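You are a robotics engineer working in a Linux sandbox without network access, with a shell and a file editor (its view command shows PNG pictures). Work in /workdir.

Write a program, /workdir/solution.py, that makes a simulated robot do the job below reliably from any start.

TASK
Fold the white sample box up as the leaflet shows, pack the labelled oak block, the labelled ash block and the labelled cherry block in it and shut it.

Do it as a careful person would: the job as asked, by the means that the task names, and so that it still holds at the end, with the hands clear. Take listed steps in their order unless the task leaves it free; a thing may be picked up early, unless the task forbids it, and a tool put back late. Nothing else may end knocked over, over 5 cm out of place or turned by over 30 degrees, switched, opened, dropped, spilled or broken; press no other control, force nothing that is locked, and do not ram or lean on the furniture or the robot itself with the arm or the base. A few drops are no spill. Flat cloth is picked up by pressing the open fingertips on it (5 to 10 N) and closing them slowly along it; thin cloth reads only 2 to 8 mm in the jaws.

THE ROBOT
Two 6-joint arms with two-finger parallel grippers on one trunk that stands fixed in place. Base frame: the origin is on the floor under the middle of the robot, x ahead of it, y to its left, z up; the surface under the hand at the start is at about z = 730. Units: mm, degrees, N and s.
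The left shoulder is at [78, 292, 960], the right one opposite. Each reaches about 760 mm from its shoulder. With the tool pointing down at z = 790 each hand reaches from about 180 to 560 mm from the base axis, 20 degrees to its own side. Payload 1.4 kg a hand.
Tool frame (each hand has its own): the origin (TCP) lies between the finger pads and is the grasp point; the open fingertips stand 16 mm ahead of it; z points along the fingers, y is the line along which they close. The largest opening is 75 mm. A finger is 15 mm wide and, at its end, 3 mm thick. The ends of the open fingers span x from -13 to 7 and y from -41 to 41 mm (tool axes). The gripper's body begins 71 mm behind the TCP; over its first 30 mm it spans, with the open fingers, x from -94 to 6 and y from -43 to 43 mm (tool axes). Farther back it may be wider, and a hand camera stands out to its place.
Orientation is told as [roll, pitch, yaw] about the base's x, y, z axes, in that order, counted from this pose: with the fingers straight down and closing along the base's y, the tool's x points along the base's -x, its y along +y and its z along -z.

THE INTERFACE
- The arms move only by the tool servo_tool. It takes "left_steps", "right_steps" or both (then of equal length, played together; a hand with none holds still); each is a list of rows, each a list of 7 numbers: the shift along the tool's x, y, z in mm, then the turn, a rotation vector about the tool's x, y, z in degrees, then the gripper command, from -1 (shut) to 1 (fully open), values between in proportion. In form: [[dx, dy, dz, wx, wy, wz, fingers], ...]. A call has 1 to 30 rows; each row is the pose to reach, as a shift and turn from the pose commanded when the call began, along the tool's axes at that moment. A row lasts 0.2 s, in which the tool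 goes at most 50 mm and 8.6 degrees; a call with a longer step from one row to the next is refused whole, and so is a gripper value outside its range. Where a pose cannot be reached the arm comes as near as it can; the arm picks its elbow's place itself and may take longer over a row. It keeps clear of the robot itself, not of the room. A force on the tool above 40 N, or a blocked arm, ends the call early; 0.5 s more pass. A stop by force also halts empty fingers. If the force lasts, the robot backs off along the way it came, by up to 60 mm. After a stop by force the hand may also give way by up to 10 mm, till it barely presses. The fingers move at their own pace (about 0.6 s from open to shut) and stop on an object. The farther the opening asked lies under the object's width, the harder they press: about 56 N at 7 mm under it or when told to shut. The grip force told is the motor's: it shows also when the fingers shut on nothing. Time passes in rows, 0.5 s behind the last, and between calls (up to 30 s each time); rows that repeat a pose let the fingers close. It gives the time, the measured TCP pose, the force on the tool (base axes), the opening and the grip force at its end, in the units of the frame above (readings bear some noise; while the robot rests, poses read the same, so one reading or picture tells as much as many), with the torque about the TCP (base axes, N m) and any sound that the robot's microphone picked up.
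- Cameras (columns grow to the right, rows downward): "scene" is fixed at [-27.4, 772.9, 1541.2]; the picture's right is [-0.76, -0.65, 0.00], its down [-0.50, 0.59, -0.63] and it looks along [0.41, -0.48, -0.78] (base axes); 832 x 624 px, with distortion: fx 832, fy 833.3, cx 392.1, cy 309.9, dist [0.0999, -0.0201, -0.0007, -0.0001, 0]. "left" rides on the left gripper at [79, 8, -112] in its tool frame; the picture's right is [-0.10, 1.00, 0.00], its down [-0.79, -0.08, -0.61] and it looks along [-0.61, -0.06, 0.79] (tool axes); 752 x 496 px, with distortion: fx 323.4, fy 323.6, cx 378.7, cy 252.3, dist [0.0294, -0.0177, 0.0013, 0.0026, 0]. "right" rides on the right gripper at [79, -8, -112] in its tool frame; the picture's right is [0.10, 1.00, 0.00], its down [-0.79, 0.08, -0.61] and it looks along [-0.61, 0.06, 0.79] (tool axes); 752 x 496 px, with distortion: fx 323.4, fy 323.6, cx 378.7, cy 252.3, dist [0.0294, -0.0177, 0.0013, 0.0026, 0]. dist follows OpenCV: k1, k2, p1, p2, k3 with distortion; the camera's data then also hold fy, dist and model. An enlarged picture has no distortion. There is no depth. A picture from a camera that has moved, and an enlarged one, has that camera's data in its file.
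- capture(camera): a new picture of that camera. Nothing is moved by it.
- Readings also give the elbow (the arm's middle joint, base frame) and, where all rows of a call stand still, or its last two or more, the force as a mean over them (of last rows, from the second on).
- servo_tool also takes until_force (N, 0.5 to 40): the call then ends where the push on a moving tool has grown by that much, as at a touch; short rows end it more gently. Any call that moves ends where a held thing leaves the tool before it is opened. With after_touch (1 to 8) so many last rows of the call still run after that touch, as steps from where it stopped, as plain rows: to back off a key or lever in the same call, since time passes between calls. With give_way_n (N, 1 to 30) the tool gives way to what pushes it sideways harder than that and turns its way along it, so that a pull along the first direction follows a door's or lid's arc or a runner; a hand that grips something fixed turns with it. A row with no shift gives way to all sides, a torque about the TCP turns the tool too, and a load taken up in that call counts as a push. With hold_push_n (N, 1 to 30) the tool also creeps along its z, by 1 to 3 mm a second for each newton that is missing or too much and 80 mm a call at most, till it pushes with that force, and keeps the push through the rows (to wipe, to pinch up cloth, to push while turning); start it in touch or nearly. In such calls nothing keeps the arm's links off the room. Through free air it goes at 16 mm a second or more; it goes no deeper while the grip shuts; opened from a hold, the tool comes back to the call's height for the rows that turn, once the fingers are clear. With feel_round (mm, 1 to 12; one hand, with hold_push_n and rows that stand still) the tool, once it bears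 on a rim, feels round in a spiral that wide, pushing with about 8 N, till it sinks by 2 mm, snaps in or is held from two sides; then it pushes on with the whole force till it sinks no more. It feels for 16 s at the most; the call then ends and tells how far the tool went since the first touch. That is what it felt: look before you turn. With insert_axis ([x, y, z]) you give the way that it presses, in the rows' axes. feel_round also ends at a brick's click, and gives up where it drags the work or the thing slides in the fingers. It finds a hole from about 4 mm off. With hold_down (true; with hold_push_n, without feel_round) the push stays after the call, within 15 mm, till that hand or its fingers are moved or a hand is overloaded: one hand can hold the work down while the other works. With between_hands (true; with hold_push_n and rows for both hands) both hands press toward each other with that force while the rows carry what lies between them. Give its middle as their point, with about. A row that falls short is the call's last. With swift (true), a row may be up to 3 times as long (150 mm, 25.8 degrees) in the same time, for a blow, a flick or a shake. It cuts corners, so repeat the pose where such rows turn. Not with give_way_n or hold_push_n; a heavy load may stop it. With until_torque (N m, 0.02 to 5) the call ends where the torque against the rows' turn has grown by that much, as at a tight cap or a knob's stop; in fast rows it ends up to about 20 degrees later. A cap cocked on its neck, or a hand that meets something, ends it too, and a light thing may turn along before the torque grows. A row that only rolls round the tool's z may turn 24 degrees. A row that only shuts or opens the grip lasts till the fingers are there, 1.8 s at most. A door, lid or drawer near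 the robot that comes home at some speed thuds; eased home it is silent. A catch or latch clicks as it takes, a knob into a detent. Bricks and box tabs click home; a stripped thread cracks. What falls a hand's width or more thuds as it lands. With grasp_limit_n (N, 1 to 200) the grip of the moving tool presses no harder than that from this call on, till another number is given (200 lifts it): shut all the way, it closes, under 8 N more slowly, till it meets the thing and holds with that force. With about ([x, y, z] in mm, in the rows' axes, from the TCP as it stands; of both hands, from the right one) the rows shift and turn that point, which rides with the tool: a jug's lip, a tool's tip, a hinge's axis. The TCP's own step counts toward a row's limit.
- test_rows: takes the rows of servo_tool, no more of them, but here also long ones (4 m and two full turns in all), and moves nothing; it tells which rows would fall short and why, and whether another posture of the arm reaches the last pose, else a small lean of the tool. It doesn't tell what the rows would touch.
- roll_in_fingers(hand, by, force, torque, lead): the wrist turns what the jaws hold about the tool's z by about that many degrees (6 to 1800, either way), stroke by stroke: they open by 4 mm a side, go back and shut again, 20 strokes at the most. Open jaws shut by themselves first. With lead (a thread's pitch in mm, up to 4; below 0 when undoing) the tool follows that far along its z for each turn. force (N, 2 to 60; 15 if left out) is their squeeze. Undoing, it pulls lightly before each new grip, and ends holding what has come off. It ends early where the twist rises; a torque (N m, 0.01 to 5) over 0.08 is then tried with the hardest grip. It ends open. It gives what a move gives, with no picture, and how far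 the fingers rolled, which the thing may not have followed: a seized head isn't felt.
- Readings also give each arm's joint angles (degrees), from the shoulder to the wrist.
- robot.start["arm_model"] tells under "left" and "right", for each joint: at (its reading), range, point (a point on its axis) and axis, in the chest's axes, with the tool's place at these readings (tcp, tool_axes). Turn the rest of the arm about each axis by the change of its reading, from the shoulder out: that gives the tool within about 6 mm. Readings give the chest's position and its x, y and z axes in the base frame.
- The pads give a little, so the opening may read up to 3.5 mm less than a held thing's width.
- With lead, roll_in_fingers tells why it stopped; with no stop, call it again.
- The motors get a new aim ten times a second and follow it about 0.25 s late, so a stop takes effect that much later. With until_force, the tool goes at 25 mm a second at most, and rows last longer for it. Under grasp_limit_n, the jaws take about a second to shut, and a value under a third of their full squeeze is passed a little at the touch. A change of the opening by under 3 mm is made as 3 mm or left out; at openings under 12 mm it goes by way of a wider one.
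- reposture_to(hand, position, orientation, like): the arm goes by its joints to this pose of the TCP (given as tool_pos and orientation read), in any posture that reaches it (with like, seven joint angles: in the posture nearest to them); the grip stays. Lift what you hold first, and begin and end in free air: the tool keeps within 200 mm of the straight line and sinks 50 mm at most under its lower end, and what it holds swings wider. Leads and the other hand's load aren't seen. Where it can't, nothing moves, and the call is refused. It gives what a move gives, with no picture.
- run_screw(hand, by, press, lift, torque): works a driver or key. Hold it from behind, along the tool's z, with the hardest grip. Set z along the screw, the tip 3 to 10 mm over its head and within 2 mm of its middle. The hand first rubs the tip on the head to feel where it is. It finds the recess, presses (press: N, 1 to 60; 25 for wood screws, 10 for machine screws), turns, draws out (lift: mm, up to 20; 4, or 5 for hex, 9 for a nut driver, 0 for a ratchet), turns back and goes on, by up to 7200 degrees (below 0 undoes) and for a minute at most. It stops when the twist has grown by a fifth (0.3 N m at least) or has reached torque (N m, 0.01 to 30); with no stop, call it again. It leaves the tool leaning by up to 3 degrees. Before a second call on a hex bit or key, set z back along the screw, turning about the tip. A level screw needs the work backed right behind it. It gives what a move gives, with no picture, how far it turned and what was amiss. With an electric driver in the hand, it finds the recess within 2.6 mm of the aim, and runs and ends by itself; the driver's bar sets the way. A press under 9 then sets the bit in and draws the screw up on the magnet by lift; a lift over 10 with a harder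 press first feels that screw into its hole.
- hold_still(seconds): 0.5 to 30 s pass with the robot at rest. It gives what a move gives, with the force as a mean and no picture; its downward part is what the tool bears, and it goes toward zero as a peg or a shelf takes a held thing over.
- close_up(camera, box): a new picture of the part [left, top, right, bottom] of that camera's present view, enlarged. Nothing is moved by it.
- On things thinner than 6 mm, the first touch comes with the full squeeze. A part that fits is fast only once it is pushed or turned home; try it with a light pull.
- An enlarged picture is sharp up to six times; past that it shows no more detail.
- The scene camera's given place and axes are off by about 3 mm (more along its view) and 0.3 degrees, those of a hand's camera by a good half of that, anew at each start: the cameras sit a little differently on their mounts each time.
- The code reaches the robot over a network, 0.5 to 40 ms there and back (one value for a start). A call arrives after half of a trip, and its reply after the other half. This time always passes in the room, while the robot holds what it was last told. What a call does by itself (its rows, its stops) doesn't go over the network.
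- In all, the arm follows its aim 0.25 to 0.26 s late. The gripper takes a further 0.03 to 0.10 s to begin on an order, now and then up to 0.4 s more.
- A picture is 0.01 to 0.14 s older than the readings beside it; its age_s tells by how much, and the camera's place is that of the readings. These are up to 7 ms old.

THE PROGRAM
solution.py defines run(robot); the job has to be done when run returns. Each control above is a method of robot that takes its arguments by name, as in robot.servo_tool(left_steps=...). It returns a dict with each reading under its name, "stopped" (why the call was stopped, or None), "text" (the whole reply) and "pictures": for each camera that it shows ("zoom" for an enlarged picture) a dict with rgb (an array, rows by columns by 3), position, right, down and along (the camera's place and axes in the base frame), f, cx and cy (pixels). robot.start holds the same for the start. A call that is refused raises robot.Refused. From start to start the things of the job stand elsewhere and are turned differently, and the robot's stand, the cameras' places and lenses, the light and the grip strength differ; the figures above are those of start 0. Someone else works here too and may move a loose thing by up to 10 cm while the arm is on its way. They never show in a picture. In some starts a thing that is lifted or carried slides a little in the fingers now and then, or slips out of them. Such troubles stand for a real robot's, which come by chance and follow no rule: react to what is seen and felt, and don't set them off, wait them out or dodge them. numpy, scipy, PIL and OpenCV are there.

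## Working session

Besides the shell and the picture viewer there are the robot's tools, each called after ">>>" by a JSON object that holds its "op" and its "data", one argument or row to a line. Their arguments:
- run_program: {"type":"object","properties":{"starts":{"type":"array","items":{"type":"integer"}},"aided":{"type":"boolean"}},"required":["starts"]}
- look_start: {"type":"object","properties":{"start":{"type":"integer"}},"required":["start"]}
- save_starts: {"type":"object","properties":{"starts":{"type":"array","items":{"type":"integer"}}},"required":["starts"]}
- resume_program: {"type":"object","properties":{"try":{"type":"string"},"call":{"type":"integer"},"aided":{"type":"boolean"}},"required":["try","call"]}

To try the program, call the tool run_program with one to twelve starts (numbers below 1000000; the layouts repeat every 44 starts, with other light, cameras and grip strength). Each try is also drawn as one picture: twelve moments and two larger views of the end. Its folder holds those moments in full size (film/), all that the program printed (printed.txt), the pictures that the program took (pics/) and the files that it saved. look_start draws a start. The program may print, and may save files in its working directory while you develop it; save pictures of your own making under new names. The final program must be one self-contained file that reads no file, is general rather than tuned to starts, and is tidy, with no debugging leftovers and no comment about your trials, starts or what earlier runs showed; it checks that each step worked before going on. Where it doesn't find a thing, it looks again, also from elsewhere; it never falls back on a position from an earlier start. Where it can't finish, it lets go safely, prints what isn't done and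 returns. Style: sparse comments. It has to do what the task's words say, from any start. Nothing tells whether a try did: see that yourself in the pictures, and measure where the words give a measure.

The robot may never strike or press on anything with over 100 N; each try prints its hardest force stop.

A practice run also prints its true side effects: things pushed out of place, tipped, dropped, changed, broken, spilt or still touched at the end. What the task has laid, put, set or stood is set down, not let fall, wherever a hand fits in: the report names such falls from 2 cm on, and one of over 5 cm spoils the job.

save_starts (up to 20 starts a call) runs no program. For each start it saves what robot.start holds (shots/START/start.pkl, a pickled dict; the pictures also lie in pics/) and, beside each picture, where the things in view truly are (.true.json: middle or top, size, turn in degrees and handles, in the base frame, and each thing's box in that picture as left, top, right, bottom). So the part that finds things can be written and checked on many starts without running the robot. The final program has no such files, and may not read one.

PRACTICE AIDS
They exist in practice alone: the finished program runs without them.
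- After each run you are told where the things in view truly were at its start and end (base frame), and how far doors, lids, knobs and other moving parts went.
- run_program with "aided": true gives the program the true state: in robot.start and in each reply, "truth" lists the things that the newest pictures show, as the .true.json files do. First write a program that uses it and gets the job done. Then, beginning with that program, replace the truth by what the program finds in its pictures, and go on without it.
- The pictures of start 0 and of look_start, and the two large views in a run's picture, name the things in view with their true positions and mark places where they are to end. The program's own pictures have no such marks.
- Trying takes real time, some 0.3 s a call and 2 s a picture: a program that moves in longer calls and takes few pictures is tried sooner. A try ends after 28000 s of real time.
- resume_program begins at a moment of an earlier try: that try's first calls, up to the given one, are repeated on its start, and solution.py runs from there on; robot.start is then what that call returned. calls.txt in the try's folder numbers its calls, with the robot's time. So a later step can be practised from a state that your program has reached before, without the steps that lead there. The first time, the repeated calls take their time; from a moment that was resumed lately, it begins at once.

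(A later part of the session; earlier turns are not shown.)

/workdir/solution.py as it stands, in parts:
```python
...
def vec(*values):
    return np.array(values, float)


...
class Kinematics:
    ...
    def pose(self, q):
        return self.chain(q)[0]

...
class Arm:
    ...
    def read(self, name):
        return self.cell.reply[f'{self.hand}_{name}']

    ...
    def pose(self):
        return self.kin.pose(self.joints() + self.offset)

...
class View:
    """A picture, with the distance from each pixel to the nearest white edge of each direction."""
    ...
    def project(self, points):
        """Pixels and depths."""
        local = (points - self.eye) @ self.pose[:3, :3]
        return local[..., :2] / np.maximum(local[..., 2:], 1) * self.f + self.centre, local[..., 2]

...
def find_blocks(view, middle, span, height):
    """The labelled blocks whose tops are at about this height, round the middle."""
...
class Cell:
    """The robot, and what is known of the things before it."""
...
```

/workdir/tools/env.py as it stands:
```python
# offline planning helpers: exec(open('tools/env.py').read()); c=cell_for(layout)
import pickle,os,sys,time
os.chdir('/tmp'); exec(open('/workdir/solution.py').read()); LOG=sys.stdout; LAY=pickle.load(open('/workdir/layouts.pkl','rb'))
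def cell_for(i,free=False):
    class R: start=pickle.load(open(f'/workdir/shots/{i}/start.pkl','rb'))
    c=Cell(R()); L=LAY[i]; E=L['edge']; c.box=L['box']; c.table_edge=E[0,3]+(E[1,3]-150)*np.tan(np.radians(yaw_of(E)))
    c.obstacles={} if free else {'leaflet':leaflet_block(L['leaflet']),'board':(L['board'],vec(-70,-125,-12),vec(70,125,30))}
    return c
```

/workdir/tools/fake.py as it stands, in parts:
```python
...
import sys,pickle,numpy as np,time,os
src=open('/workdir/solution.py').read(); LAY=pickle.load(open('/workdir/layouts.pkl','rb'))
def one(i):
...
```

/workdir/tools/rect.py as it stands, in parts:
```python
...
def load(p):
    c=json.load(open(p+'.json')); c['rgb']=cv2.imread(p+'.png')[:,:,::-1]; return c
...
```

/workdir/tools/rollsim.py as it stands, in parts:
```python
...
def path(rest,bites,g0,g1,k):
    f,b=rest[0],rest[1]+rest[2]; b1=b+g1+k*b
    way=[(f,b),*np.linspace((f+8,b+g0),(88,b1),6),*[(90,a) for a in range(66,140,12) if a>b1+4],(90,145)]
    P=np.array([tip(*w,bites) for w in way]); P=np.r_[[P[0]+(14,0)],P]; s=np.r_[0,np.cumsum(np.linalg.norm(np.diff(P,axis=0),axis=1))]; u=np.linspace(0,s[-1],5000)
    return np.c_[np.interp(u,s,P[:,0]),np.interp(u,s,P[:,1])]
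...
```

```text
truly, at the start (base frame, mm): white sample box middle [425.0, 49.0, 731.0], turned -2.0 degrees; labelled oak block middle [425.0, -282.0, 751.0], turned -98.0 degrees; white sample box inside top [425.0, 51.0, 733.0], turned -2.0 degrees; labelled ash block middle [504.0, -294.0, 751.0], turned -98.0 degrees; labelled cherry block middle [583.0, -305.0, 751.0], turned -98.0 degrees; white sample box left side middle [304.0, 54.0, 731.0], turned to 0.0 degrees (shut 90.0, open 0.0); white sample box left back ear middle [309.0, 164.0, 731.0], turned to 0.0 degrees (shut 90.0, open 0.0); white sample box left front ear middle [300.0, -58.0, 731.0], turned to -0.0 degrees (shut 90.0, open 0.0); white sample box back wall middle [429.0, 160.0, 731.0], turned to -0.0 degrees (shut 90.0, open 0.0); white sample box front wall middle [420.0, -61.0, 731.0], turned to -0.0 degrees (shut 90.0, open 0.0); white sample box wall top middle [419.0, -89.0, 731.0], turned to -0.0 degrees (shut 90.0, open 0.0); white sample box inner wall middle [418.0, -116.0, 731.0], turned to 0.0 degrees (shut 90.0, open 0.0); white sample box left lid wing middle [323.0, 273.0, 731.0], turned to 0.0 degrees (shut 90.0, open 0.0); white sample box right side middle [545.0, 45.0, 731.0], turned to 0.0 degrees (shut 90.0, open 0.0); white sample box lid middle [433.0, 266.0, 731.0], turned to 0.0 degrees (shut 90.0, open 0.0); white sample box right back ear middle [549.0, 155.0, 731.0], turned to 0.0 degrees (shut 90.0, open 0.0)
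truly, at the end (base frame, mm): white sample box middle [415.0, 40.0, 731.0], turned -12.0 degrees; order board middle [504.0, -294.0, 736.0], turned -98.0 degrees; white sample box left back ear middle [364.0, 134.0, 756.0], turned to 92.5 degrees (shut 90.0, open 0.0); white sample box back wall middle [433.0, 124.0, 756.0], turned to 90.5 degrees (shut 90.0, open 0.0); white sample box left lid wing middle [325.0, 61.0, 757.0], turned to 87.8 degrees (shut 90.0, open 0.0); white sample box wall top middle [398.0, -42.0, 780.0], turned to 88.0 degrees (shut 90.0, open 0.0); white sample box left side middle [321.0, 60.0, 756.0], turned to 89.6 degrees (shut 90.0, open 0.0); white sample box lid middle [416.0, 44.0, 776.0], turned to 92.2 degrees (shut 90.0, open 0.0); white sample box front wall middle [397.0, -45.0, 756.0], turned to 89.4 degrees (shut 90.0, open 0.0); white sample box inner wall middle [399.0, -38.0, 756.0], turned to 91.1 degrees (shut 90.0, open 0.0)
truly, parts that move: white sample box left side turns from 90 (shut) to 0 (open) degrees: 0 at the start, 0 to 140.6 on the way, 89.6 at the end; white sample box left back ear turns from 90 (shut) to 0 (open) degrees: 0 at the start, -9.6 to 164.3 on the way, 92.5 at the end; white sample box left front ear turns from 90 (shut) to 0 (open) degrees: -0 at the start, -9.4 to 131.8 on the way, 89.6 at the end; white sample box back wall turns from 90 (shut) to 0 (open) degrees: -0 at the start, -1.4 to 90.6 on the way, 90.5 at the end; white sample box front wall turns from 90 (shut) to 0 (open) degrees: -0 at the start, -6.9 to 92.2 on the way, 89.4 at the end; white sample box wall top turns from 90 (shut) to 0 (open) degrees: -0 at the start, -1.8 to 97.3 on the way, 88 at the end; white sample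 box inner wall turns from 90 (shut) to 0 (open) degrees: 0 at the start, 0 to 110.7 on the way, 91.1 at the end; white sample box left lid wing turns from 90 (shut) to 0 (open) degrees: 0 at the start, 0 to 105.3 on the way, 87.8 at the end
The box is folded, packed and shut.

start 1007: the program ran to its end; ended at 1892 s after 1054 calls; force stops 0; side effects: none; picture: runs/100_start1007/film.png
truly, at the start (base frame, mm): white sample box middle [476.0, 171.0, 731.0], turned -16.0 degrees; labelled oak block middle [532.0, -310.0, 751.0], turned 0.0 degrees; white sample box inside top [477.0, 173.0, 733.0], turned -16.0 degrees; labelled ash block middle [532.0, -230.0, 751.0], turned 0.0 degrees; labelled cherry block middle [531.0, -150.0, 751.0], turned 0.0 degrees; white sample box left front ear middle [330.0, 96.0, 731.0], turned to -0.0 degrees (shut 90.0, open 0.0); white sample box left side middle [360.0, 204.0, 731.0], turned to 0.0 degrees (shut 90.0, open 0.0); white sample box front wall middle [446.0, 64.0, 731.0], turned to -0.0 degrees (shut 90.0, open 0.0); white sample box wall top middle [438.0, 38.0, 731.0], turned to -0.0 degrees (shut 90.0, open 0.0); white sample box inner wall middle [431.0, 12.0, 731.0], turned to -0.0 degrees (shut 90.0, open 0.0); white sample box left back ear middle [391.0, 310.0, 731.0], turned to 0.0 degrees (shut 90.0, open 0.0); white sample box right front ear middle [561.0, 30.0, 731.0], turned to -0.0 degrees (shut 90.0, open 0.0); white sample box back wall middle [507.0, 277.0, 731.0], turned to -0.0 degrees (shut 90.0, open 0.0); white sample box right side middle [592.0, 138.0, 731.0], turned to 0.0 degrees (shut 90.0, open 0.0); white sample box left lid wing middle [430.0, 412.0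, 731.0], turned to 0.0 degrees (shut 90.0, open 0.0); white sample box right back ear middle [622.0, 244.0, 731.0], turned to 0.0 degrees (shut 90.0, open 0.0)
truly, at the end (base frame, mm): white sample box middle [439.0, 35.0, 731.0], turned -10.0 degrees; white sample box left back ear middle [384.0, 128.0, 756.0], turned to 91.5 degrees (shut 90.0, open 0.0); order board middle [532.0, -230.0, 736.0], turned 0.0 degrees; white sample box back wall middle [454.0, 120.0, 756.0], turned to 90.5 degrees (shut 90.0, open 0.0); white sample box wall top middle [425.0, -48.0, 780.0], turned to 87.7 degrees (shut 90.0, open 0.0); white sample box left lid wing middle [348.0, 52.0, 757.0], turned to 87.8 degrees (shut 90.0, open 0.0); white sample box left side middle [344.0, 51.0, 756.0], turned to 89.5 degrees (shut 90.0, open 0.0); white sample box front wall middle [425.0, -51.0, 756.0], turned to 89.4 degrees (shut 90.0, open 0.0); white sample box right back ear middle [522.0, 105.0, 756.0], turned to 90.1 degrees (shut 90.0, open 0.0); white sample box inner wall middle [426.0, -44.0, 756.0], turned to 91.5 degrees (shut 90.0, open 0.0); white sample box lid middle [440.0, 39.0, 776.0], turned to 92.2 degrees (shut 90.0, open 0.0)
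truly, parts that move: white sample box left front ear turns from 90 (shut) to 0 (open) degrees: -0 at the start, -7.1 to 131.1 on the way, 89.6 at the end; white sample box left side turns from 90 (shut) to 0 (open) degrees: 0 at the start, 0 to 139.5 on the way, 89.5 at the end; white sample box front wall turns from 90 (shut) to 0 (open) degrees: -0 at the start, -3.7 to 91.7 on the way, 89.4 at the end; white sample box wall top turns from 90 (shut) to 0 (open) degrees: -0 at the start, -0.3 to 90.9 on the way, 87.7 at the end; white sample box inner wall turns from 90 (shut) to 0 (open) degrees: -0 at the start, -0 to 110.8 on the way, 91.5 at the end; white sample box left back ear turns from 90 (shut) to 0 (open) degrees: 0 at the start, -7.4 to 163.9 on the way, 91.5 at the end; white sample box right front ear turns from 90 (shut) to 0 (open) degrees: -0 at the start, -16 to 131.7 on the way, 89.6 at the end; white sample box back wall turns from 90 (shut) to 0 (open) degrees: -0 at the start, -1.5 to 90.6 on the way, 90.5 at the end
The box is folded, packed and shut.

start 1008: the program ran to its end; ended at 2030 s after 1152 calls; force stops 1, the hardest at 40 N; side effects: none; picture: runs/100_start1008/film.png
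truly, at the start (base frame, mm): white sample box middle [467.0, 226.0, 731.0], turned -11.0 degrees; labelled oak block middle [601.0, -213.0, 751.0], turned -24.0 degrees; white sample box inside top [467.0, 227.0, 733.0], turned -11.0 degrees; labelled ash block middle [634.0, -140.0, 751.0], turned -24.0 degrees; labelled cherry block middle [667.0, -67.0, 751.0], turned -24.0 degrees; white sample box left front ear middle [327.0, 139.0, 731.0], turned to -0.0 degrees (shut 90.0, open 0.0); white sample box left side middle [349.0, 249.0, 731.0], turned to 0.0 degrees (shut 90.0, open 0.0); white sample box front wall middle [445.0, 117.0, 731.0], turned to -0.0 degrees (shut 90.0, open 0.0); white sample box wall top middle [440.0, 90.0, 731.0], turned to -0.0 degrees (shut 90.0, open 0.0); white sample box inner wall middle [434.0, 64.0, 731.0], turned to -0.0 degrees (shut 90.0, open 0.0); white sample box left back ear middle [370.0, 357.0, 731.0], turned to 0.0 degrees (shut 90.0, open 0.0); white sample box right front ear middle [563.0, 92.0, 731.0], turned to -0.0 degrees (shut 90.0, open 0.0); white sample box back wall middle [489.0, 334.0, 731.0], turned to -0.0 degrees (shut 90.0, open 0.0); white sample box right side middle [585.0, 202.0, 731.0], turned to 0.0 degrees (shut 90.0, open 0.0); white sample box left lid wing middle [401.0, 462.0, 731.0], turned to 0.0 degrees (shut 90.0, open 0.0); white sample box right back ear middle [607.0, 310.0, 731.0], turned to 0.0 degrees (shut 90.0, open 0.0)
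truly, at the end (base frame, mm): white sample box middle [430.0, 9.0, 731.0], turned -13.0 degrees; white sample box inside top [431.0, 11.0, 733.0], turned -13.0 degrees; white sample box left back ear middle [381.0, 104.0, 756.0], turned to 92.5 degrees (shut 90.0, open 0.0); white sample box wall top middle [412.0, -72.0, 780.0], turned to 89.7 degrees (shut 90.0, open 0.0); white sample box front wall middle [411.0, -76.0, 756.0], turned to 89.4 degrees (shut 90.0, open 0.0); white sample box back wall middle [450.0, 93.0, 756.0], turned to 90.5 degrees (shut 90.0, open 0.0); white sample box inner wall middle [412.0, -69.0, 756.0], turned to 89.5 degrees (shut 90.0, open 0.0); white sample box lid flap middle [414.0, -61.0, 753.0], turned to 102.4 degrees (shut 90.0, open 0.0); white sample box left lid wing middle [340.0, 32.0, 757.0], turned to 87.8 degrees (shut 90.0, open 0.0); white sample box left side middle [336.0, 31.0, 756.0], turned to 89.6 degrees (shut 90.0, open 0.0)
truly, parts that move: white sample box left front ear turns from 90 (shut) to 0 (open) degrees: -0 at the start, -10.1 to 131.2 on the way, 89.6 at the end; white sample box left side turns from 90 (shut) to 0 (open) degrees: 0 at the start, 0 to 140.9 on the way, 89.6 at the end; white sample box front wall turns from 90 (shut) to 0 (open) degrees: -0 at the start, -2.9 to 92.3 on the way, 89.4 at the end; white sample box wall top turns from 90 (shut) to 0 (open) degrees: -0 at the start, -0.7 to 93.4 on the way, 89.7 at the end; white sample box inner wall turns from 90 (shut) to 0 (open) degrees: -0 at the start, -0 to 109.8 on the way, 89.5 at the end; white sample box left back ear turns from 90 (shut) to 0 (open) degrees: 0 at the start, -10.3 to 165.2 on the way, 92.5 at the end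; white sample box right front ear turns from 90 (shut) to 0 (open) degrees: -0 at the start, -14.9 to 128 on the way, 89.6 at the end; white sample box back wall turns from 90 (shut) to 0 (open) degrees: -0 at the start, -1.5 to 90.6 on the way, 90.5 at the end
The box is folded, packed and shut.

start 1009: the program ran to its end; ended at 1824 s after 1024 calls; force stops 1, the hardest at 40 N; side effects: none; picture: runs/100_start1009/film.png
truly, at the start (base frame, mm): white sample box middle [458.0, 119.0, 731.0], turned 7.0 degrees; labelled oak block middle [520.0, -187.0, 751.0], turned -61.0 degrees; white sample box inside top [458.0, 121.0, 733.0], turned 7.0 degrees; labelled ash block middle [590.0, -148.0, 751.0], turned -61.0 degrees; labelled cherry block middle [660.0, -110.0, 751.0], turned -61.0 degrees; white sample box left side middle [338.0, 103.0, 731.0], turned to 0.0 degrees (shut 90.0, open 0.0); white sample box left front ear middle [353.0, -8.0, 731.0], turned to -0.0 degrees (shut 90.0, open 0.0); white sample box left back ear middle [324.0, 213.0, 731.0], turned to 0.0 degrees (shut 90.0, open 0.0); white sample box front wall middle [472.0, 9.0, 731.0], turned to -0.0 degrees (shut 90.0, open 0.0); white sample box back wall middle [443.0, 229.0, 731.0], turned to -0.0 degrees (shut 90.0, open 0.0); white sample box wall top middle [476.0, -18.0, 731.0], turned to -0.0 degrees (shut 90.0, open 0.0); white sample box inner wall middle [479.0, -45.0, 731.0], turned to 0.0 degrees (shut 90.0, open 0.0); white sample box left lid wing middle [320.0, 322.0, 731.0], turned to 0.0 degrees (shut 90.0, open 0.0); white sample box right side middle [577.0, 135.0, 731.0], turned to 0.0 degrees (shut 90.0, open 0.0); white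 sample box lid middle [430.0, 333.0, 731.0], turned to 0.0 degrees (shut 90.0, open 0.0); white sample box right front ear middle [592.0, 23.0, 731.0], turned to -0.0 degrees (shut 90.0, open 0.0)
truly, at the end (base frame, mm): white sample box left back ear middle [355.0, 162.0, 756.0], turned to 92.4 degrees (shut 90.0, open 0.0); white sample box back wall middle [425.0, 153.0, 756.0], turned to 90.5 degrees (shut 90.0, open 0.0); white sample box left lid wing middle [318.0, 88.0, 757.0], turned to 87.8 degrees (shut 90.0, open 0.0); white sample box left side middle [313.0, 86.0, 756.0], turned to 89.6 degrees (shut 90.0, open 0.0); white sample box lid middle [409.0, 73.0, 776.0], turned to 92.2 degrees (shut 90.0, open 0.0); white sample box wall top middle [393.0, -14.0, 779.0], turned to 90.7 degrees (shut 90.0, open 0.0)
truly, parts that move: white sample box left side turns from 90 (shut) to 0 (open) degrees: 0 at the start, 0 to 140 on the way, 89.6 at the end; white sample box left front ear turns from 90 (shut) to 0 (open) degrees: -0 at the start, -8.2 to 130.7 on the way, 89.6 at the end; white sample box left back ear turns from 90 (shut) to 0 (open) degrees: 0 at the start, -8.5 to 164.2 on the way, 92.4 at the end; white sample box front wall turns from 90 (shut) to 0 (open) degrees: -0 at the start, -0.2 to 92.2 on the way, 89.4 at the end; white sample box back wall turns from 90 (shut) to 0 (open) degrees: -0 at the start, -1.3 to 90.6 on the way, 90.5 at the end; white sample box wall top turns from 90 (shut) to 0 (open) degrees: -0 at the start, -0.5 to 97.3 on the way, 90.7 at the end; white sample box inner wall turns from 90 (shut) to 0 (open) degrees: 0 at the start, 0 to 110 on the way, 88.5 at the end; white sample box left lid wing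 turns from 90 (shut) to 0 (open) degrees: 0 at the start, 0 to 104.7 on the way, 87.8 at the end
The box is folded, packed and shut.

start 1010: the program ran to its end; ended at 1808 s after 1008 calls; force stops 2, the hardest at 40 N; side effects: none; picture: runs/100_start1010/film.png
truly, at the start (base frame, mm): white sample box middle [391.0, 199.0, 731.0], turned -4.0 degrees; labelled oak block middle [413.0, -248.0, 751.0], turned -21.0 degrees; white sample box inside top [391.0, 201.0, 733.0], turned -4.0 degrees; labelled ash block middle [442.0, -174.0, 751.0], turned -21.0 degrees; labelled cherry block middle [471.0, -99.0, 751.0], turned -21.0 degrees; order board middle [442.0, -174.0, 736.0], turned -21.0 degrees; white sample box left front ear middle [263.0, 95.0, 731.0], turned to -0.0 degrees (shut 90.0, open 0.0); white sample box left side middle [270.0, 207.0, 731.0], turned to 0.0 degrees (shut 90.0, open 0.0); white sample box front wall middle [384.0, 89.0, 731.0], turned to -0.0 degrees (shut 90.0, open 0.0); white sample box wall top middle [382.0, 62.0, 731.0], turned to -0.0 degrees (shut 90.0, open 0.0); white sample box inner wall middle [380.0, 35.0, 731.0], turned to -0.0 degrees (shut 90.0, open 0.0); white sample box left back ear middle [278.0, 317.0, 731.0], turned to 0.0 degrees (shut 90.0, open 0.0); white sample box back wall middle [398.0, 310.0, 731.0], turned to -0.0 degrees (shut 90.0, open 0.0); white sample box right front ear middle [504.0, 79.0, 731.0], turned to -0.0 degrees (shut 90.0, open 0.0); white sample box right side middle [511.0, 192.0, 731.0], turned to 0.0 degrees (shut 90.0, open 0.0); white sample box right back ear middle [518.0, 302.0, 731.0], turned to 0.0 degrees (shut 90.0, open 0.0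)
truly, at the end (base frame, mm): white sample box left back ear middle [340.0, 167.0, 756.0], turned to 92.6 degrees (shut 90.0, open 0.0); white sample box back wall middle [409.0, 157.0, 756.0], turned to 90.5 degrees (shut 90.0, open 0.0); order board middle [442.0, -174.0, 736.0], turned -21.0 degrees; white sample box left lid wing middle [300.0, 94.0, 757.0], turned to 87.8 degrees (shut 90.0, open 0.0); white sample box left side middle [296.0, 93.0, 756.0], turned to 89.6 degrees (shut 90.0, open 0.0); white sample box lid middle [392.0, 77.0, 776.0], turned to 92.2 degrees (shut 90.0, open 0.0); white sample box wall top middle [373.0, -9.0, 780.0], turned to 90.0 degrees (shut 90.0, open 0.0)
truly, parts that move: white sample box left front ear turns from 90 (shut) to 0 (open) degrees: -0 at the start, -6.8 to 131.2 on the way, 89.6 at the end; white sample box left side turns from 90 (shut) to 0 (open) degrees: 0 at the start, 0 to 139.3 on the way, 89.6 at the end; white sample box front wall turns from 90 (shut) to 0 (open) degrees: -0 at the start, -3.7 to 92.7 on the way, 89.4 at the end; white sample box wall top turns from 90 (shut) to 0 (open) degrees: -0 at the start, -0.2 to 96.6 on the way, 90 at the end; white sample box inner wall turns from 90 (shut) to 0 (open) degrees: -0 at the start, -0 to 109.4 on the way, 89.2 at the end; white sample box left back ear turns from 90 (shut) to 0 (open) degrees: 0 at the start, -7 to 164.2 on the way, 92.6 at the end; white sample box back wall turns from 90 (shut) to 0 (open) degrees: -0 at the start, -1.5 to 90.6 on the way, 90.5 at the end; white sample box right front ear turns from 90 (shut) to 0 (open) degrees: -0 at the start, -9.5 to 126.1 on the way, 89.6 at the end
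The box is folded, packed and shut.

start 1011: the program ran to its end; ended at 1726 s after 949 calls; force stops 0; side effects: none; picture: runs/100_start1011/film.png
truly, at the start (base frame, mm): white sample box middle [385.0, 279.0, 731.0], turned 19.0 degrees; labelled oak block middle [301.0, -61.0, 751.0], turned -129.0 degrees; white sample box inside top [385.0, 280.0, 733.0], turned 19.0 degrees; labelled ash block middle [363.0, -111.0, 751.0], turned -129.0 degrees; labelled cherry block middle [425.0, -162.0, 751.0], turned -129.0 degrees; order board middle [363.0, -111.0, 736.0], turned -129.0 degrees; white sample box left side middle [271.0, 239.0, 731.0], turned to 0.0 degrees (shut 90.0, open 0.0); white sample box front wall middle [421.0, 174.0, 731.0], turned to -0.0 degrees (shut 90.0, open 0.0); white sample box left front ear middle [308.0, 133.0, 731.0], turned to -0.0 degrees (shut 90.0, open 0.0); white sample box wall top middle [430.0, 148.0, 731.0], turned to -0.0 degrees (shut 90.0, open 0.0); white sample box back wall middle [349.0, 383.0, 731.0], turned to -0.0 degrees (shut 90.0, open 0.0); white sample box inner wall middle [439.0, 122.0, 731.0], turned to 0.0 degrees (shut 90.0, open 0.0); white sample box left back ear middle [235.0, 344.0, 731.0], turned to 0.0 degrees (shut 90.0, open 0.0); white sample box right side middle [499.0, 318.0, 731.0], turned to 0.0 degrees (shut 90.0, open 0.0); white sample box right front ear middle [536.0, 211.0, 731.0], turned to -0.0 degrees (shut 90.0, open 0.0); white sample box right back ear middle [463.0, 422.0, 731.0], turned to 0.0 degrees (shut 90.0, open 0.0)
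truly, at the end (base frame, mm): white sample box middle [338.0, 144.0, 731.0], turned -4.0 degrees; white sample box back wall middle [344.0, 230.0, 756.0], turned to 90.5 degrees (shut 90.0, open 0.0); white sample box left back ear middle [274.0, 230.0, 756.0], turned to 94.0 degrees (shut 90.0, open 0.0); white sample box lid middle [338.0, 149.0, 776.0], turned to 92.2 degrees (shut 90.0, open 0.0); white sample box left lid wing middle [245.0, 153.0, 757.0], turned to 87.8 degrees (shut 90.0, open 0.0); white sample box left side middle [241.0, 151.0, 756.0], turned to 89.7 degrees (shut 90.0, open 0.0); white sample box right lid wing middle [430.0, 140.0, 757.0], turned to 87.8 degrees (shut 90.0, open 0.0); white sample box right side middle [434.0, 137.0, 756.0], turned to 89.5 degrees (shut 90.0, open 0.0); white sample box wall top middle [332.0, 61.0, 780.0], turned to 89.4 degrees (shut 90.0, open 0.0); order board middle [362.0, -112.0, 736.0], turned -128.0 degrees; white sample box lid flap middle [333.0, 73.0, 753.0], turned to 102.4 degrees (shut 90.0, open 0.0); white sample box inner wall middle [332.0, 64.0, 756.0], turned to 89.8 degrees (shut 90.0, open 0.0); white sample box front wall middle [332.0, 57.0, 756.0], turned to 89.4 degrees (shut 90.0, open 0.0); box leaflet middle [720.0, 395.0, 863.0], turned -96.0 degrees
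truly, parts that move: white sample box left side turns from 90 (shut) to 0 (open) degrees: 0 at the start, 0 to 141.1 on the way, 89.7 at the end; white sample box front wall turns from 90 (shut) to 0 (open) degrees: -0 at the start, -1 to 91.7 on the way, 89.4 at the end; white sample box left front ear turns from 90 (shut) to 0 (open) degrees: -0 at the start, -10.5 to 131.4 on the way, 89.6 at the end; white sample box wall top turns from 90 (shut) to 0 (open) degrees: -0 at the start, -0.7 to 92.7 on the way, 89.4 at the end; white sample box back wall turns from 90 (shut) to 0 (open) degrees: -0 at the start, -1.5 to 90.6 on the way, 90.5 at the end; white sample box inner wall turns from 90 (shut) to 0 (open) degrees: 0 at the start, 0 to 110 on the way, 89.8 at the end; white sample box left back ear turns from 90 (shut) to 0 (open) degrees: 0 at the start, -10.8 to 163.7 on the way, 94 at the end; white sample box right side turns from 90 (shut) to 0 (open) degrees: 0 at the start, 0 to 143.6 on the way, 89.5 at the end
The box is folded, packed and shut.
```

```bash
cd /workdir; cp solution.py old/final_v10.py; ls runs/100_start1000 runs/100_start1000/film; ls runs/100_start1000/pics | tail -8; cat runs/100_start1000/printed.txt; cat tools/sheet.py
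```

```text
runs/100_start1000:
calls.txt
film
film.png
pics
printed.txt
solution.py

runs/100_start1000/film:
00_0s.png
01_91s.png
02_193s.png
03_405s.png
04_554s.png
05_720s.png
06_838s.png
07_1026s.png
08_1172s.png
09_1328s.png
10_1437s.png
11_1630s.png
977_left.json
977_left.png
978_right.json
978_right.png
979_zoom.json
979_zoom.png
982_right.json
982_right.png
The box is folded, packed and shut.
"""sheet.py RUN_startN t0 t1 [camera] : contact sheet of the program's own pictures (final builds)"""
import sys,glob,os,cv2,numpy as np
d='/workdir/runs/'+sys.argv[1]; t0,t1=float(sys.argv[2]),float(sys.argv[3]); cam=sys.argv[4] if len(sys.argv)>4 else ''
step=int(sys.argv[5]) if len(sys.argv)>5 else 1
L=[l.split() for l in open(d+'/calls.txt')]
caps=[l for l in L if l[3] in('capture','close_up')]
fs=sorted(glob.glob(d+'/pics/*.png'),key=lambda f:int(os.path.basename(f).split('_')[0]))[3:]
sel=[(c,f) for c,f in zip(caps,fs) if t0<=float(c[1])<=t1 and (cam in ('','all') or any(k in f for k in cam.split(',')))][::step]
for c,f in sel: print(c[0],c[1],os.path.basename(f),end=' | ')
ims=[]
for c,f in sel[:30]:
    im=cv2.resize(cv2.imread(f),(376,248),interpolation=cv2.INTER_AREA)
    cv2.putText(im,'%s %ss %s'%(c[0],c[1],os.path.basename(f)[:-4]),(3,14),0,0.5,(0,255,255),1)
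    ims.append(im)
n=5 if len(ims)>12 else 4
while len(ims)%n: ims.append(np.zeros_like(ims[0]))
cv2.imwrite('/workdir/view/sheet.png',np.vstack([np.hstack(ims[i:i+n]) for i in range(0,len(ims),n)]))
```

View /workdir/runs/100_start1009/film.png

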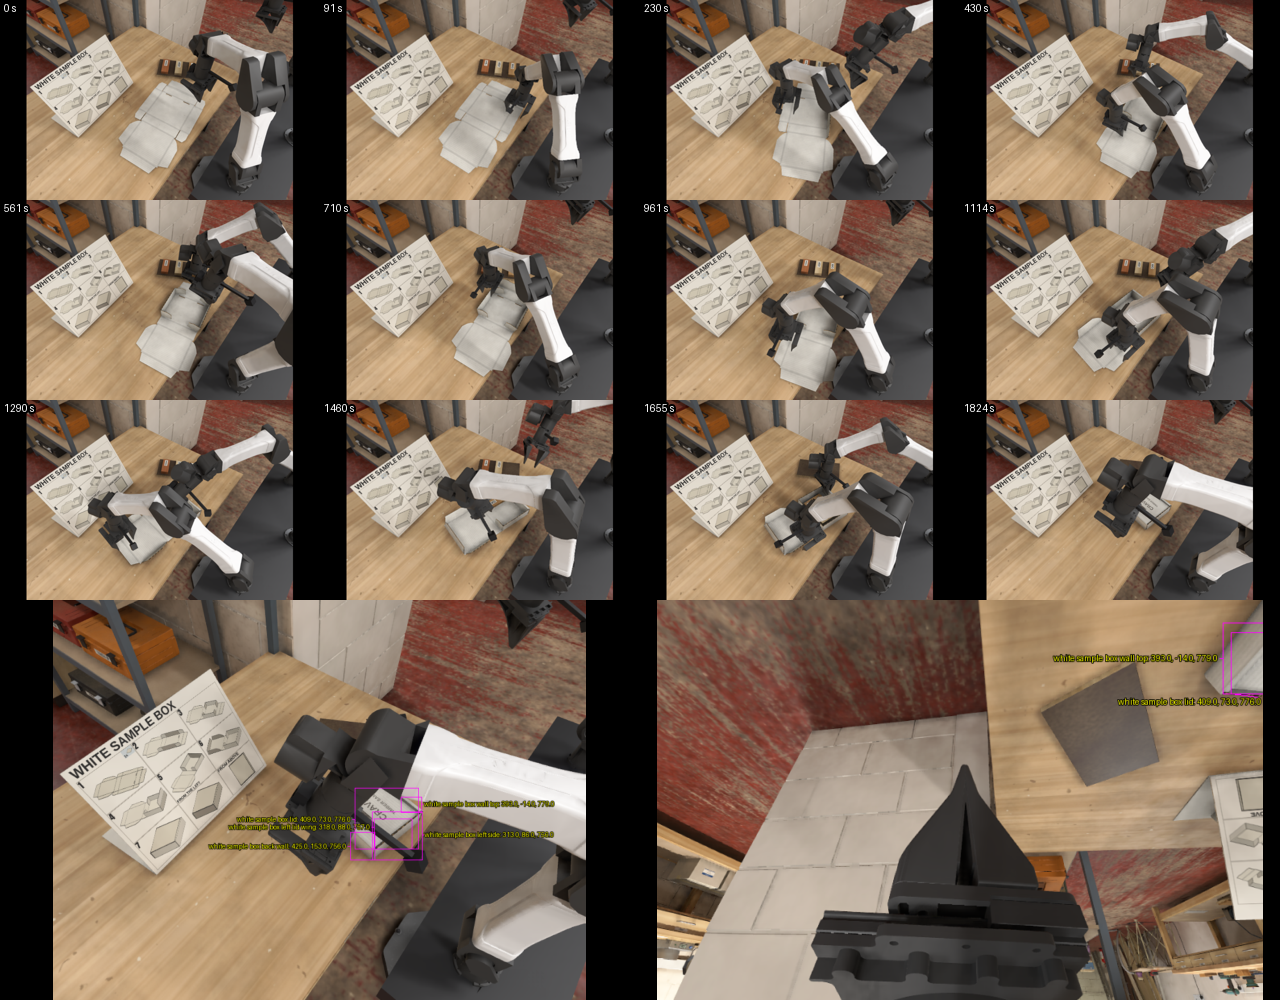

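```bash
cd /workdir; cat runs/100_start1000/pics/977_left.json | head -c 600; echo; cat > /tmp/ends.py <<'E'
import glob,os,json,cv2,numpy as np
P={1000:(371,109),1001:(349,131),1002:(430,34),1003:(344,94),1004:(364,90),1005:(361,127),1006:(416,44),1007:(440,39),1008:(431,13),1009:(409,73),1010:(392,77),1011:(338,149)}
def crop(f,xy,label,size=300):
    j=json.load(open(f[:-4]+'.json')); im=cv2.imread(f)
    d=np.array([*xy,760.])-j['position']; z=d@np.array(j['along']); fx=j.get('f',j.get('fx'))
    u=fx*(d@np.array(j['right']))/z+j['cx']; v=fx*(d@np.array(j['down']))/z+j['cy']; r=175*fx/abs(z)
    s=size/(2*r); out=cv2.warpAffine(im,np.array([[s,0,size/2-s*u],[0,s,size/2-s*v]]),(size,size),flags=cv2.INTER_CUBIC)
    cv2.putText(out,label,(3,14),0,0.5,(0,255,255),1); return out
for part,ks in enumerate((list(P)[:6],list(P)[6:])):
    rows=[]
    for k in ks:
        fs=sorted(glob.glob(f'/workdir/runs/100_start{k}/pics/*.png'),key=lambda f:int(os.path.basename(f).split('_')[0]))
        L=[f for f in fs if 'left' in f]; R=[f for f in fs if 'right' in f]
        rows.append(np.vstack([crop(f,P[k],f'{k} {os.path.basename(f)[:-4]}') for f in (L[-1],R[-2],R[-1])]))
    cv2.imwrite(f'/workdir/view/ends{part}.png',np.hstack(rows))
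E
python /tmp/ends.py
```

```text
{"position": [108.6, 214.4, 1019.4], "right": [0.3987, 0.9171, -0.003], "down": [0.2663, -0.1127, 0.9573], "along": [0.8776, -0.3824, -0.2891], "f": 323.4, "cx": 378.7, "cy": 252.3, "fy": 323.6, "dist": [0.0294, -0.0177, 0.0013, 0.0026, 0], "model": "radial", "age_s": 0.045}
```

View /workdir/view/ends0.png

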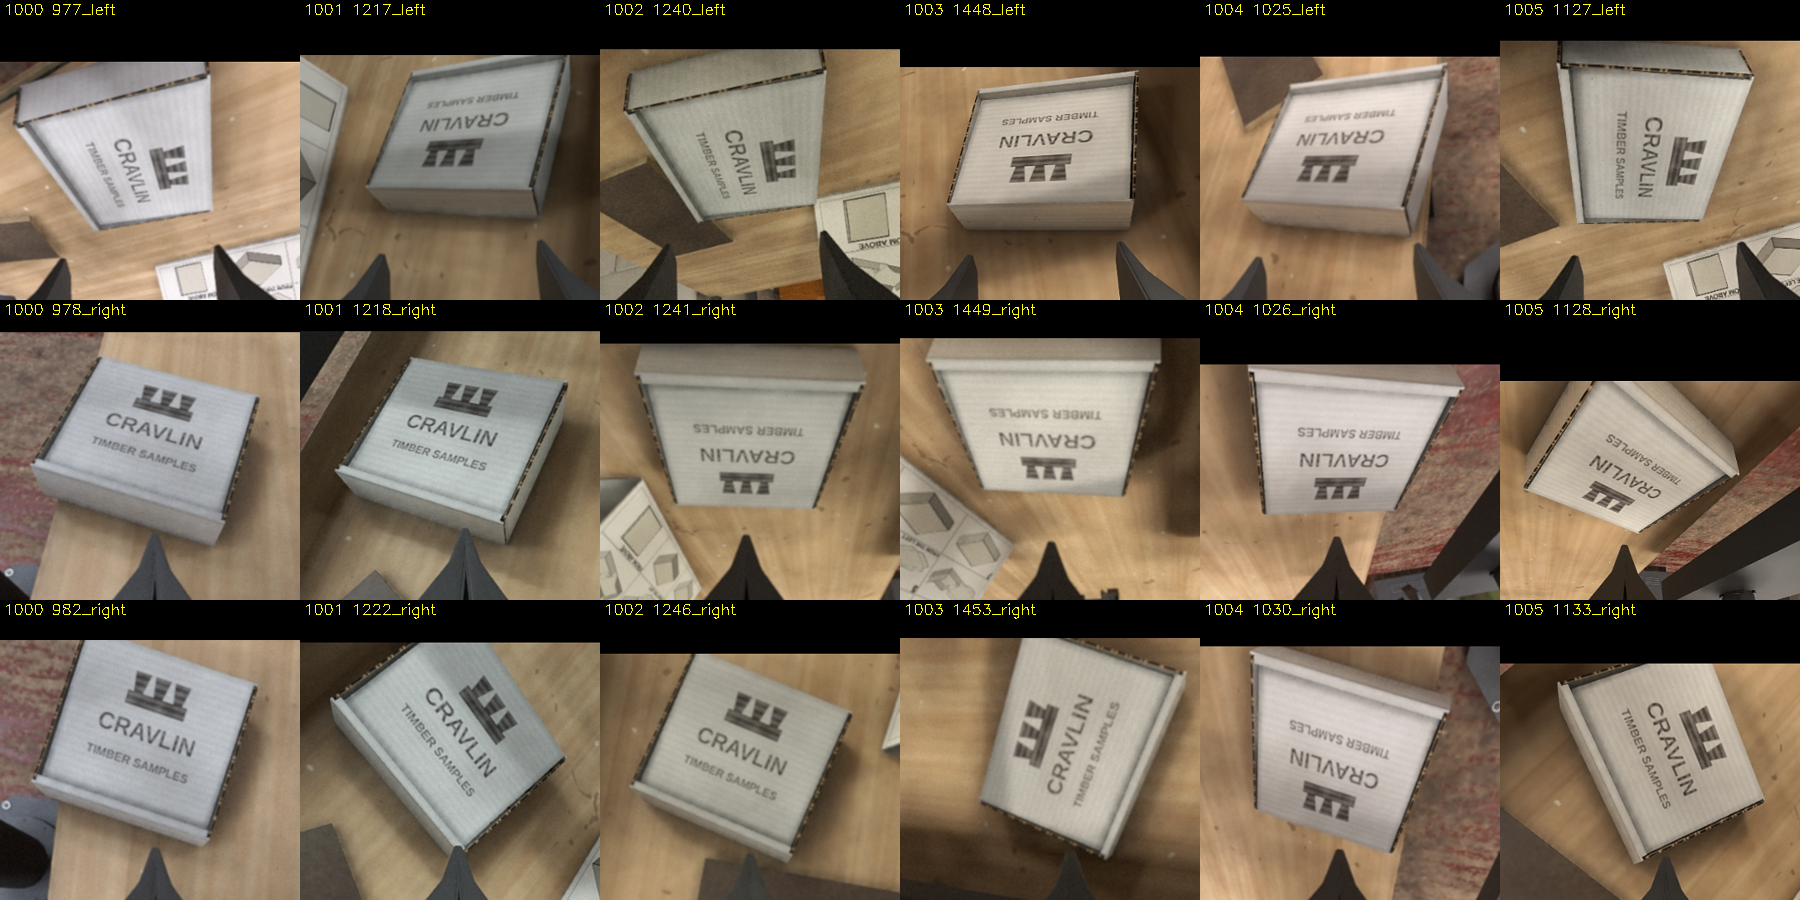

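View /workdir/view/ends1.png

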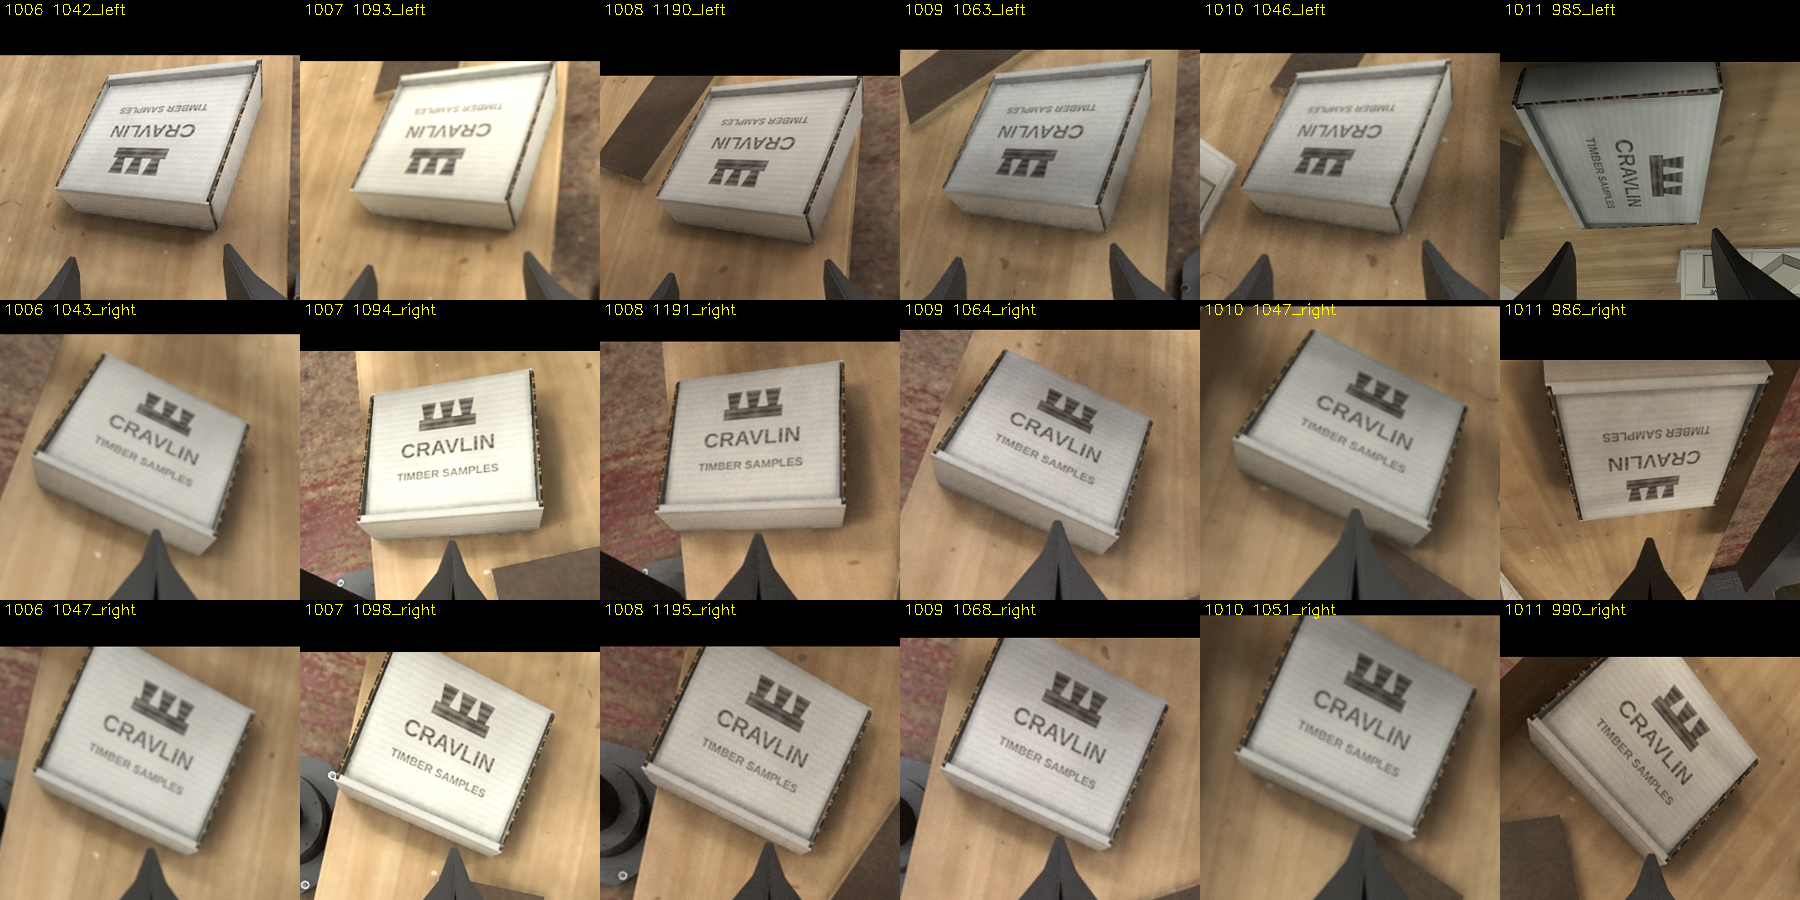

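```bash
cd /workdir; sed -n '1,4p;700,712p' runs/100_start1001/calls.txt | cut -c1-200; for k in $(seq 1000 1011); do echo "== $k"; awk '{$1=$1};NF>4' runs/100_start$k/calls.txt | grep -i -E "force|stop|left the|block|thud" | cut -c1-170 | head -8; done | head -70
```

```text
1 0.1 s capture
2 0.7 s capture
3 0.8 s capture
4 4.4 s servo_tool
700 1255.0 s servo_tool
701 1259.2 s servo_tool
702 1261.0 s servo_tool
703 1262.0 s hold_still
704 1262.0 s capture
705 1262.0 s capture
706 1262.1 s close_up
707 1267.4 s servo_tool
708 1271.1 s servo_tool
709 1272.1 s hold_still
710 1272.1 s capture
711 1272.2 s capture
712 1274.1 s servo_tool
== 1000
== 1001
== 1002
== 1003
== 1004
== 1005
== 1006
== 1007
== 1008
== 1009
== 1010
== 1011
```

```bash
cd /workdir; cat tools/blockset.py | head -40; grep -n "class View" -A26 solution.py; grep -n "def find_blocks" -A6 solution.py
```

```text
# offline: rebuilds the views in which blocks were looked for: exec(...); for run,p,cell,view,truth in block_views('085')
import glob,json,types
exec(open('/workdir/tools/env.py').read())
from PIL import Image
def block_views(RUN,most=99):
    for d in sorted(glob.glob(f'/workdir/runs/{RUN}_start*')):
        L=pickle.load(open(d+'/log.pkl','rb')); st=pickle.load(open(d+'/ck.pkl','rb'))['start']
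        fs=sorted((f for f in glob.glob(d+'/pics/*.png') if not f.split('/')[-1].startswith('000')),key=lambda f:int(f.split('/')[-1].split('_')[0]))
        ps=sorted({int(m) for m in re.findall(r'blocks p(\d+)',open(d+'/log.txt').read())})[:most]
        c=Cell(types.SimpleNamespace(start=st)); last=None; blocks={}
        for r in L:
            if 'left_opening' in r and not r['kind'].startswith(('capture','close')): last=r
            if r['kind'].startswith(('capture','close')):
                for t in r.get('truth') or []:
                    if 'block' in t['name']: blocks[t['name'][9:-6]]=t
            if r['kind']=='capture right' and r['pic'] in ps:
                c.reply=last; c.mount_errors=r['mount']
                for h,a in c.arms.items(): a.offset=r['arms'][h]['offset']
                f=fs[r['pic']-1]; P=json.load(open(f[:-3]+'json')); P['rgb']=np.array(Image.open(f).convert('RGB'))
                yield d.split('/')[-1],r['pic'],c,View(c,'right',P),dict(blocks)
697:class View:
698-    """A picture, with the distance from each pixel to the nearest white edge of each direction."""
699-    BINS = 12
700-
701-    def __init__(self, cell, name, picture):
702-        self.cell, self.name, self.arm, self.slip = cell, name, cell.arms.get(name), np.zeros(6)
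703-        self.f, self.centre = vec(picture['f'], picture.get('fy', picture['f'])), vec(picture['cx'], picture['cy'])
704-        self.rgb, self.mount = np.ascontiguousarray(picture['rgb']), camera_pose(picture)
705-        self.size = vec(*self.rgb.shape[1::-1])
706-        if picture.get('dist') is not None:
707-            K = np.r_[np.c_[np.diag(self.f), self.centre], [UP]]
708-            maps = cv2.initUndistortRectifyMap(K, np.array(picture['dist']), None, K, self.rgb.shape[1::-1], cv2.CV_32F)
709-            self.rgb = cv2.remap(self.rgb, *maps, cv2.INTER_CUBIC, borderMode=cv2.BORDER_REPLICATE)
710-        if self.arm:
711-            self.q = self.arm.kin.inverse((self.mount @ inv(self.arm.mount))[None])[0][0]
712-            self.mount = self.arm.mount
713-        self.locate()
714-        logs = np.log(cv2.GaussianBlur(self.rgb.astype(np.float32), (0, 0), 0.8) + 15)
715-        self.white = logs[..., 2] - 0.72 * logs[..., 0]
716-        self.covered = self.cover()
717-        self.distances = self.chamfer()
718-
719-    def locate(self):
720-        self.carrier, self.axes, self.pivots = self.arm.kin.chain(self.q + self.arm.offset) if self.arm else (np.eye(4), 0, 0)
721-        error = self.cell.mount_errors[self.name] + self.slip
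722-        self.pose = self.carrier @ T(rv(error[3:]) @ self.mount[:3, :3], self.mount[:3, 3] + error[:3])
723-        self.eye = self.pose[:3, 3]
1065:def find_blocks(view, middle, span, height):
1066-    """The labelled blocks whose tops are at about this height, round the middle."""
1067-    steps = np.arange(-span, span, 0.7)
1068-    colours, seen = top_view(view, np.stack(np.meshgrid(middle[0] + steps, middle[1] + steps, [height]), -1)[:, :, 0])
1069-    logs = np.log(cv2.GaussianBlur(colours, (0, 0), 1.5) + 25)
1070-    tint, found = np.where(seen, logs[..., 2] - logs[..., 0], -9), []
1071-    for level in np.arange(-0.7, 0.25, 0.03):
```

```bash
cd /workdir; cat > /tmp/packed.py <<'E'
import glob,os,json,types,pickle,cv2,numpy as np
from PIL import Image
os.chdir('/tmp'); exec(open('/workdir/solution.py').read())
tiles=[]
for k in range(1000,1012):
    c=Cell(types.SimpleNamespace(start=pickle.load(open(f'/workdir/shots/{k%44}/start.pkl','rb'))))
    fs=sorted(glob.glob(f'/workdir/runs/100_start{k}/pics/*_right.png'),key=lambda f:int(os.path.basename(f).split('_')[0]))
    for f in fs[::-1][:45]:
        P=json.load(open(f[:-3]+'json')); P['rgb']=np.array(Image.open(f).convert('RGB'))
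        v=View(c,'right',P); bs=find_blocks(v,vec(390,80,745),220,751)
        if len(bs)>=3: break
    else: print(k,'none'); continue
    px=v.project(np.mean([b.pose[:3,3] for b in bs],0)[None])[0][0]; r=150; s=420/(2*r)
    im=cv2.warpAffine(v.rgb[...,::-1].copy(),np.array([[s,0,210-s*px[0]],[0,s,210-s*px[1]]]),(420,420),flags=cv2.INTER_CUBIC)[50:370]
    im=np.ascontiguousarray(im); cv2.putText(im,f'{k} {os.path.basename(f)[:-4]}',(3,14),0,0.5,(0,255,255),1); tiles.append(im)
    print(k,os.path.basename(f),len(fs)-fs.index(f),[b.name for b in bs])
while len(tiles)%4: tiles.append(0*tiles[0])
cv2.imwrite('/workdir/view/packed.png',np.vstack([np.hstack(tiles[i:i+4]) for i in range(0,len(tiles),4)]))
E
python /tmp/packed.py; cmp solution.py runs/100_start1011/solution.py && echo same
```

```text
1000 905_right.png 7 ['oak', 'cherry', 'ash']
1001 1171_right.png 5 ['cherry', 'oak', 'ash']
1002 1191_right.png 6 ['ash', 'oak', 'cherry']
1003 1352_right.png 7 ['cherry', 'ash', 'oak']
1004 980_right.png 5 ['cherry', 'ash', 'oak']
1005 1080_right.png 5 ['ash', 'cherry', 'oak']
1006 1002_right.png 4 ['ash', 'cherry', 'oak']
1007 1051_right.png 4 ['cherry', 'ash', 'oak']
1008 1149_right.png 4 ['ash', 'cherry', 'oak']
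1009 1022_right.png 4 ['ash', 'cherry', 'oak']
1010 1006_right.png 4 ['ash', 'cherry', 'oak']
1011 940_right.png 5 ['oak', 'cherry', 'ash']
same
```

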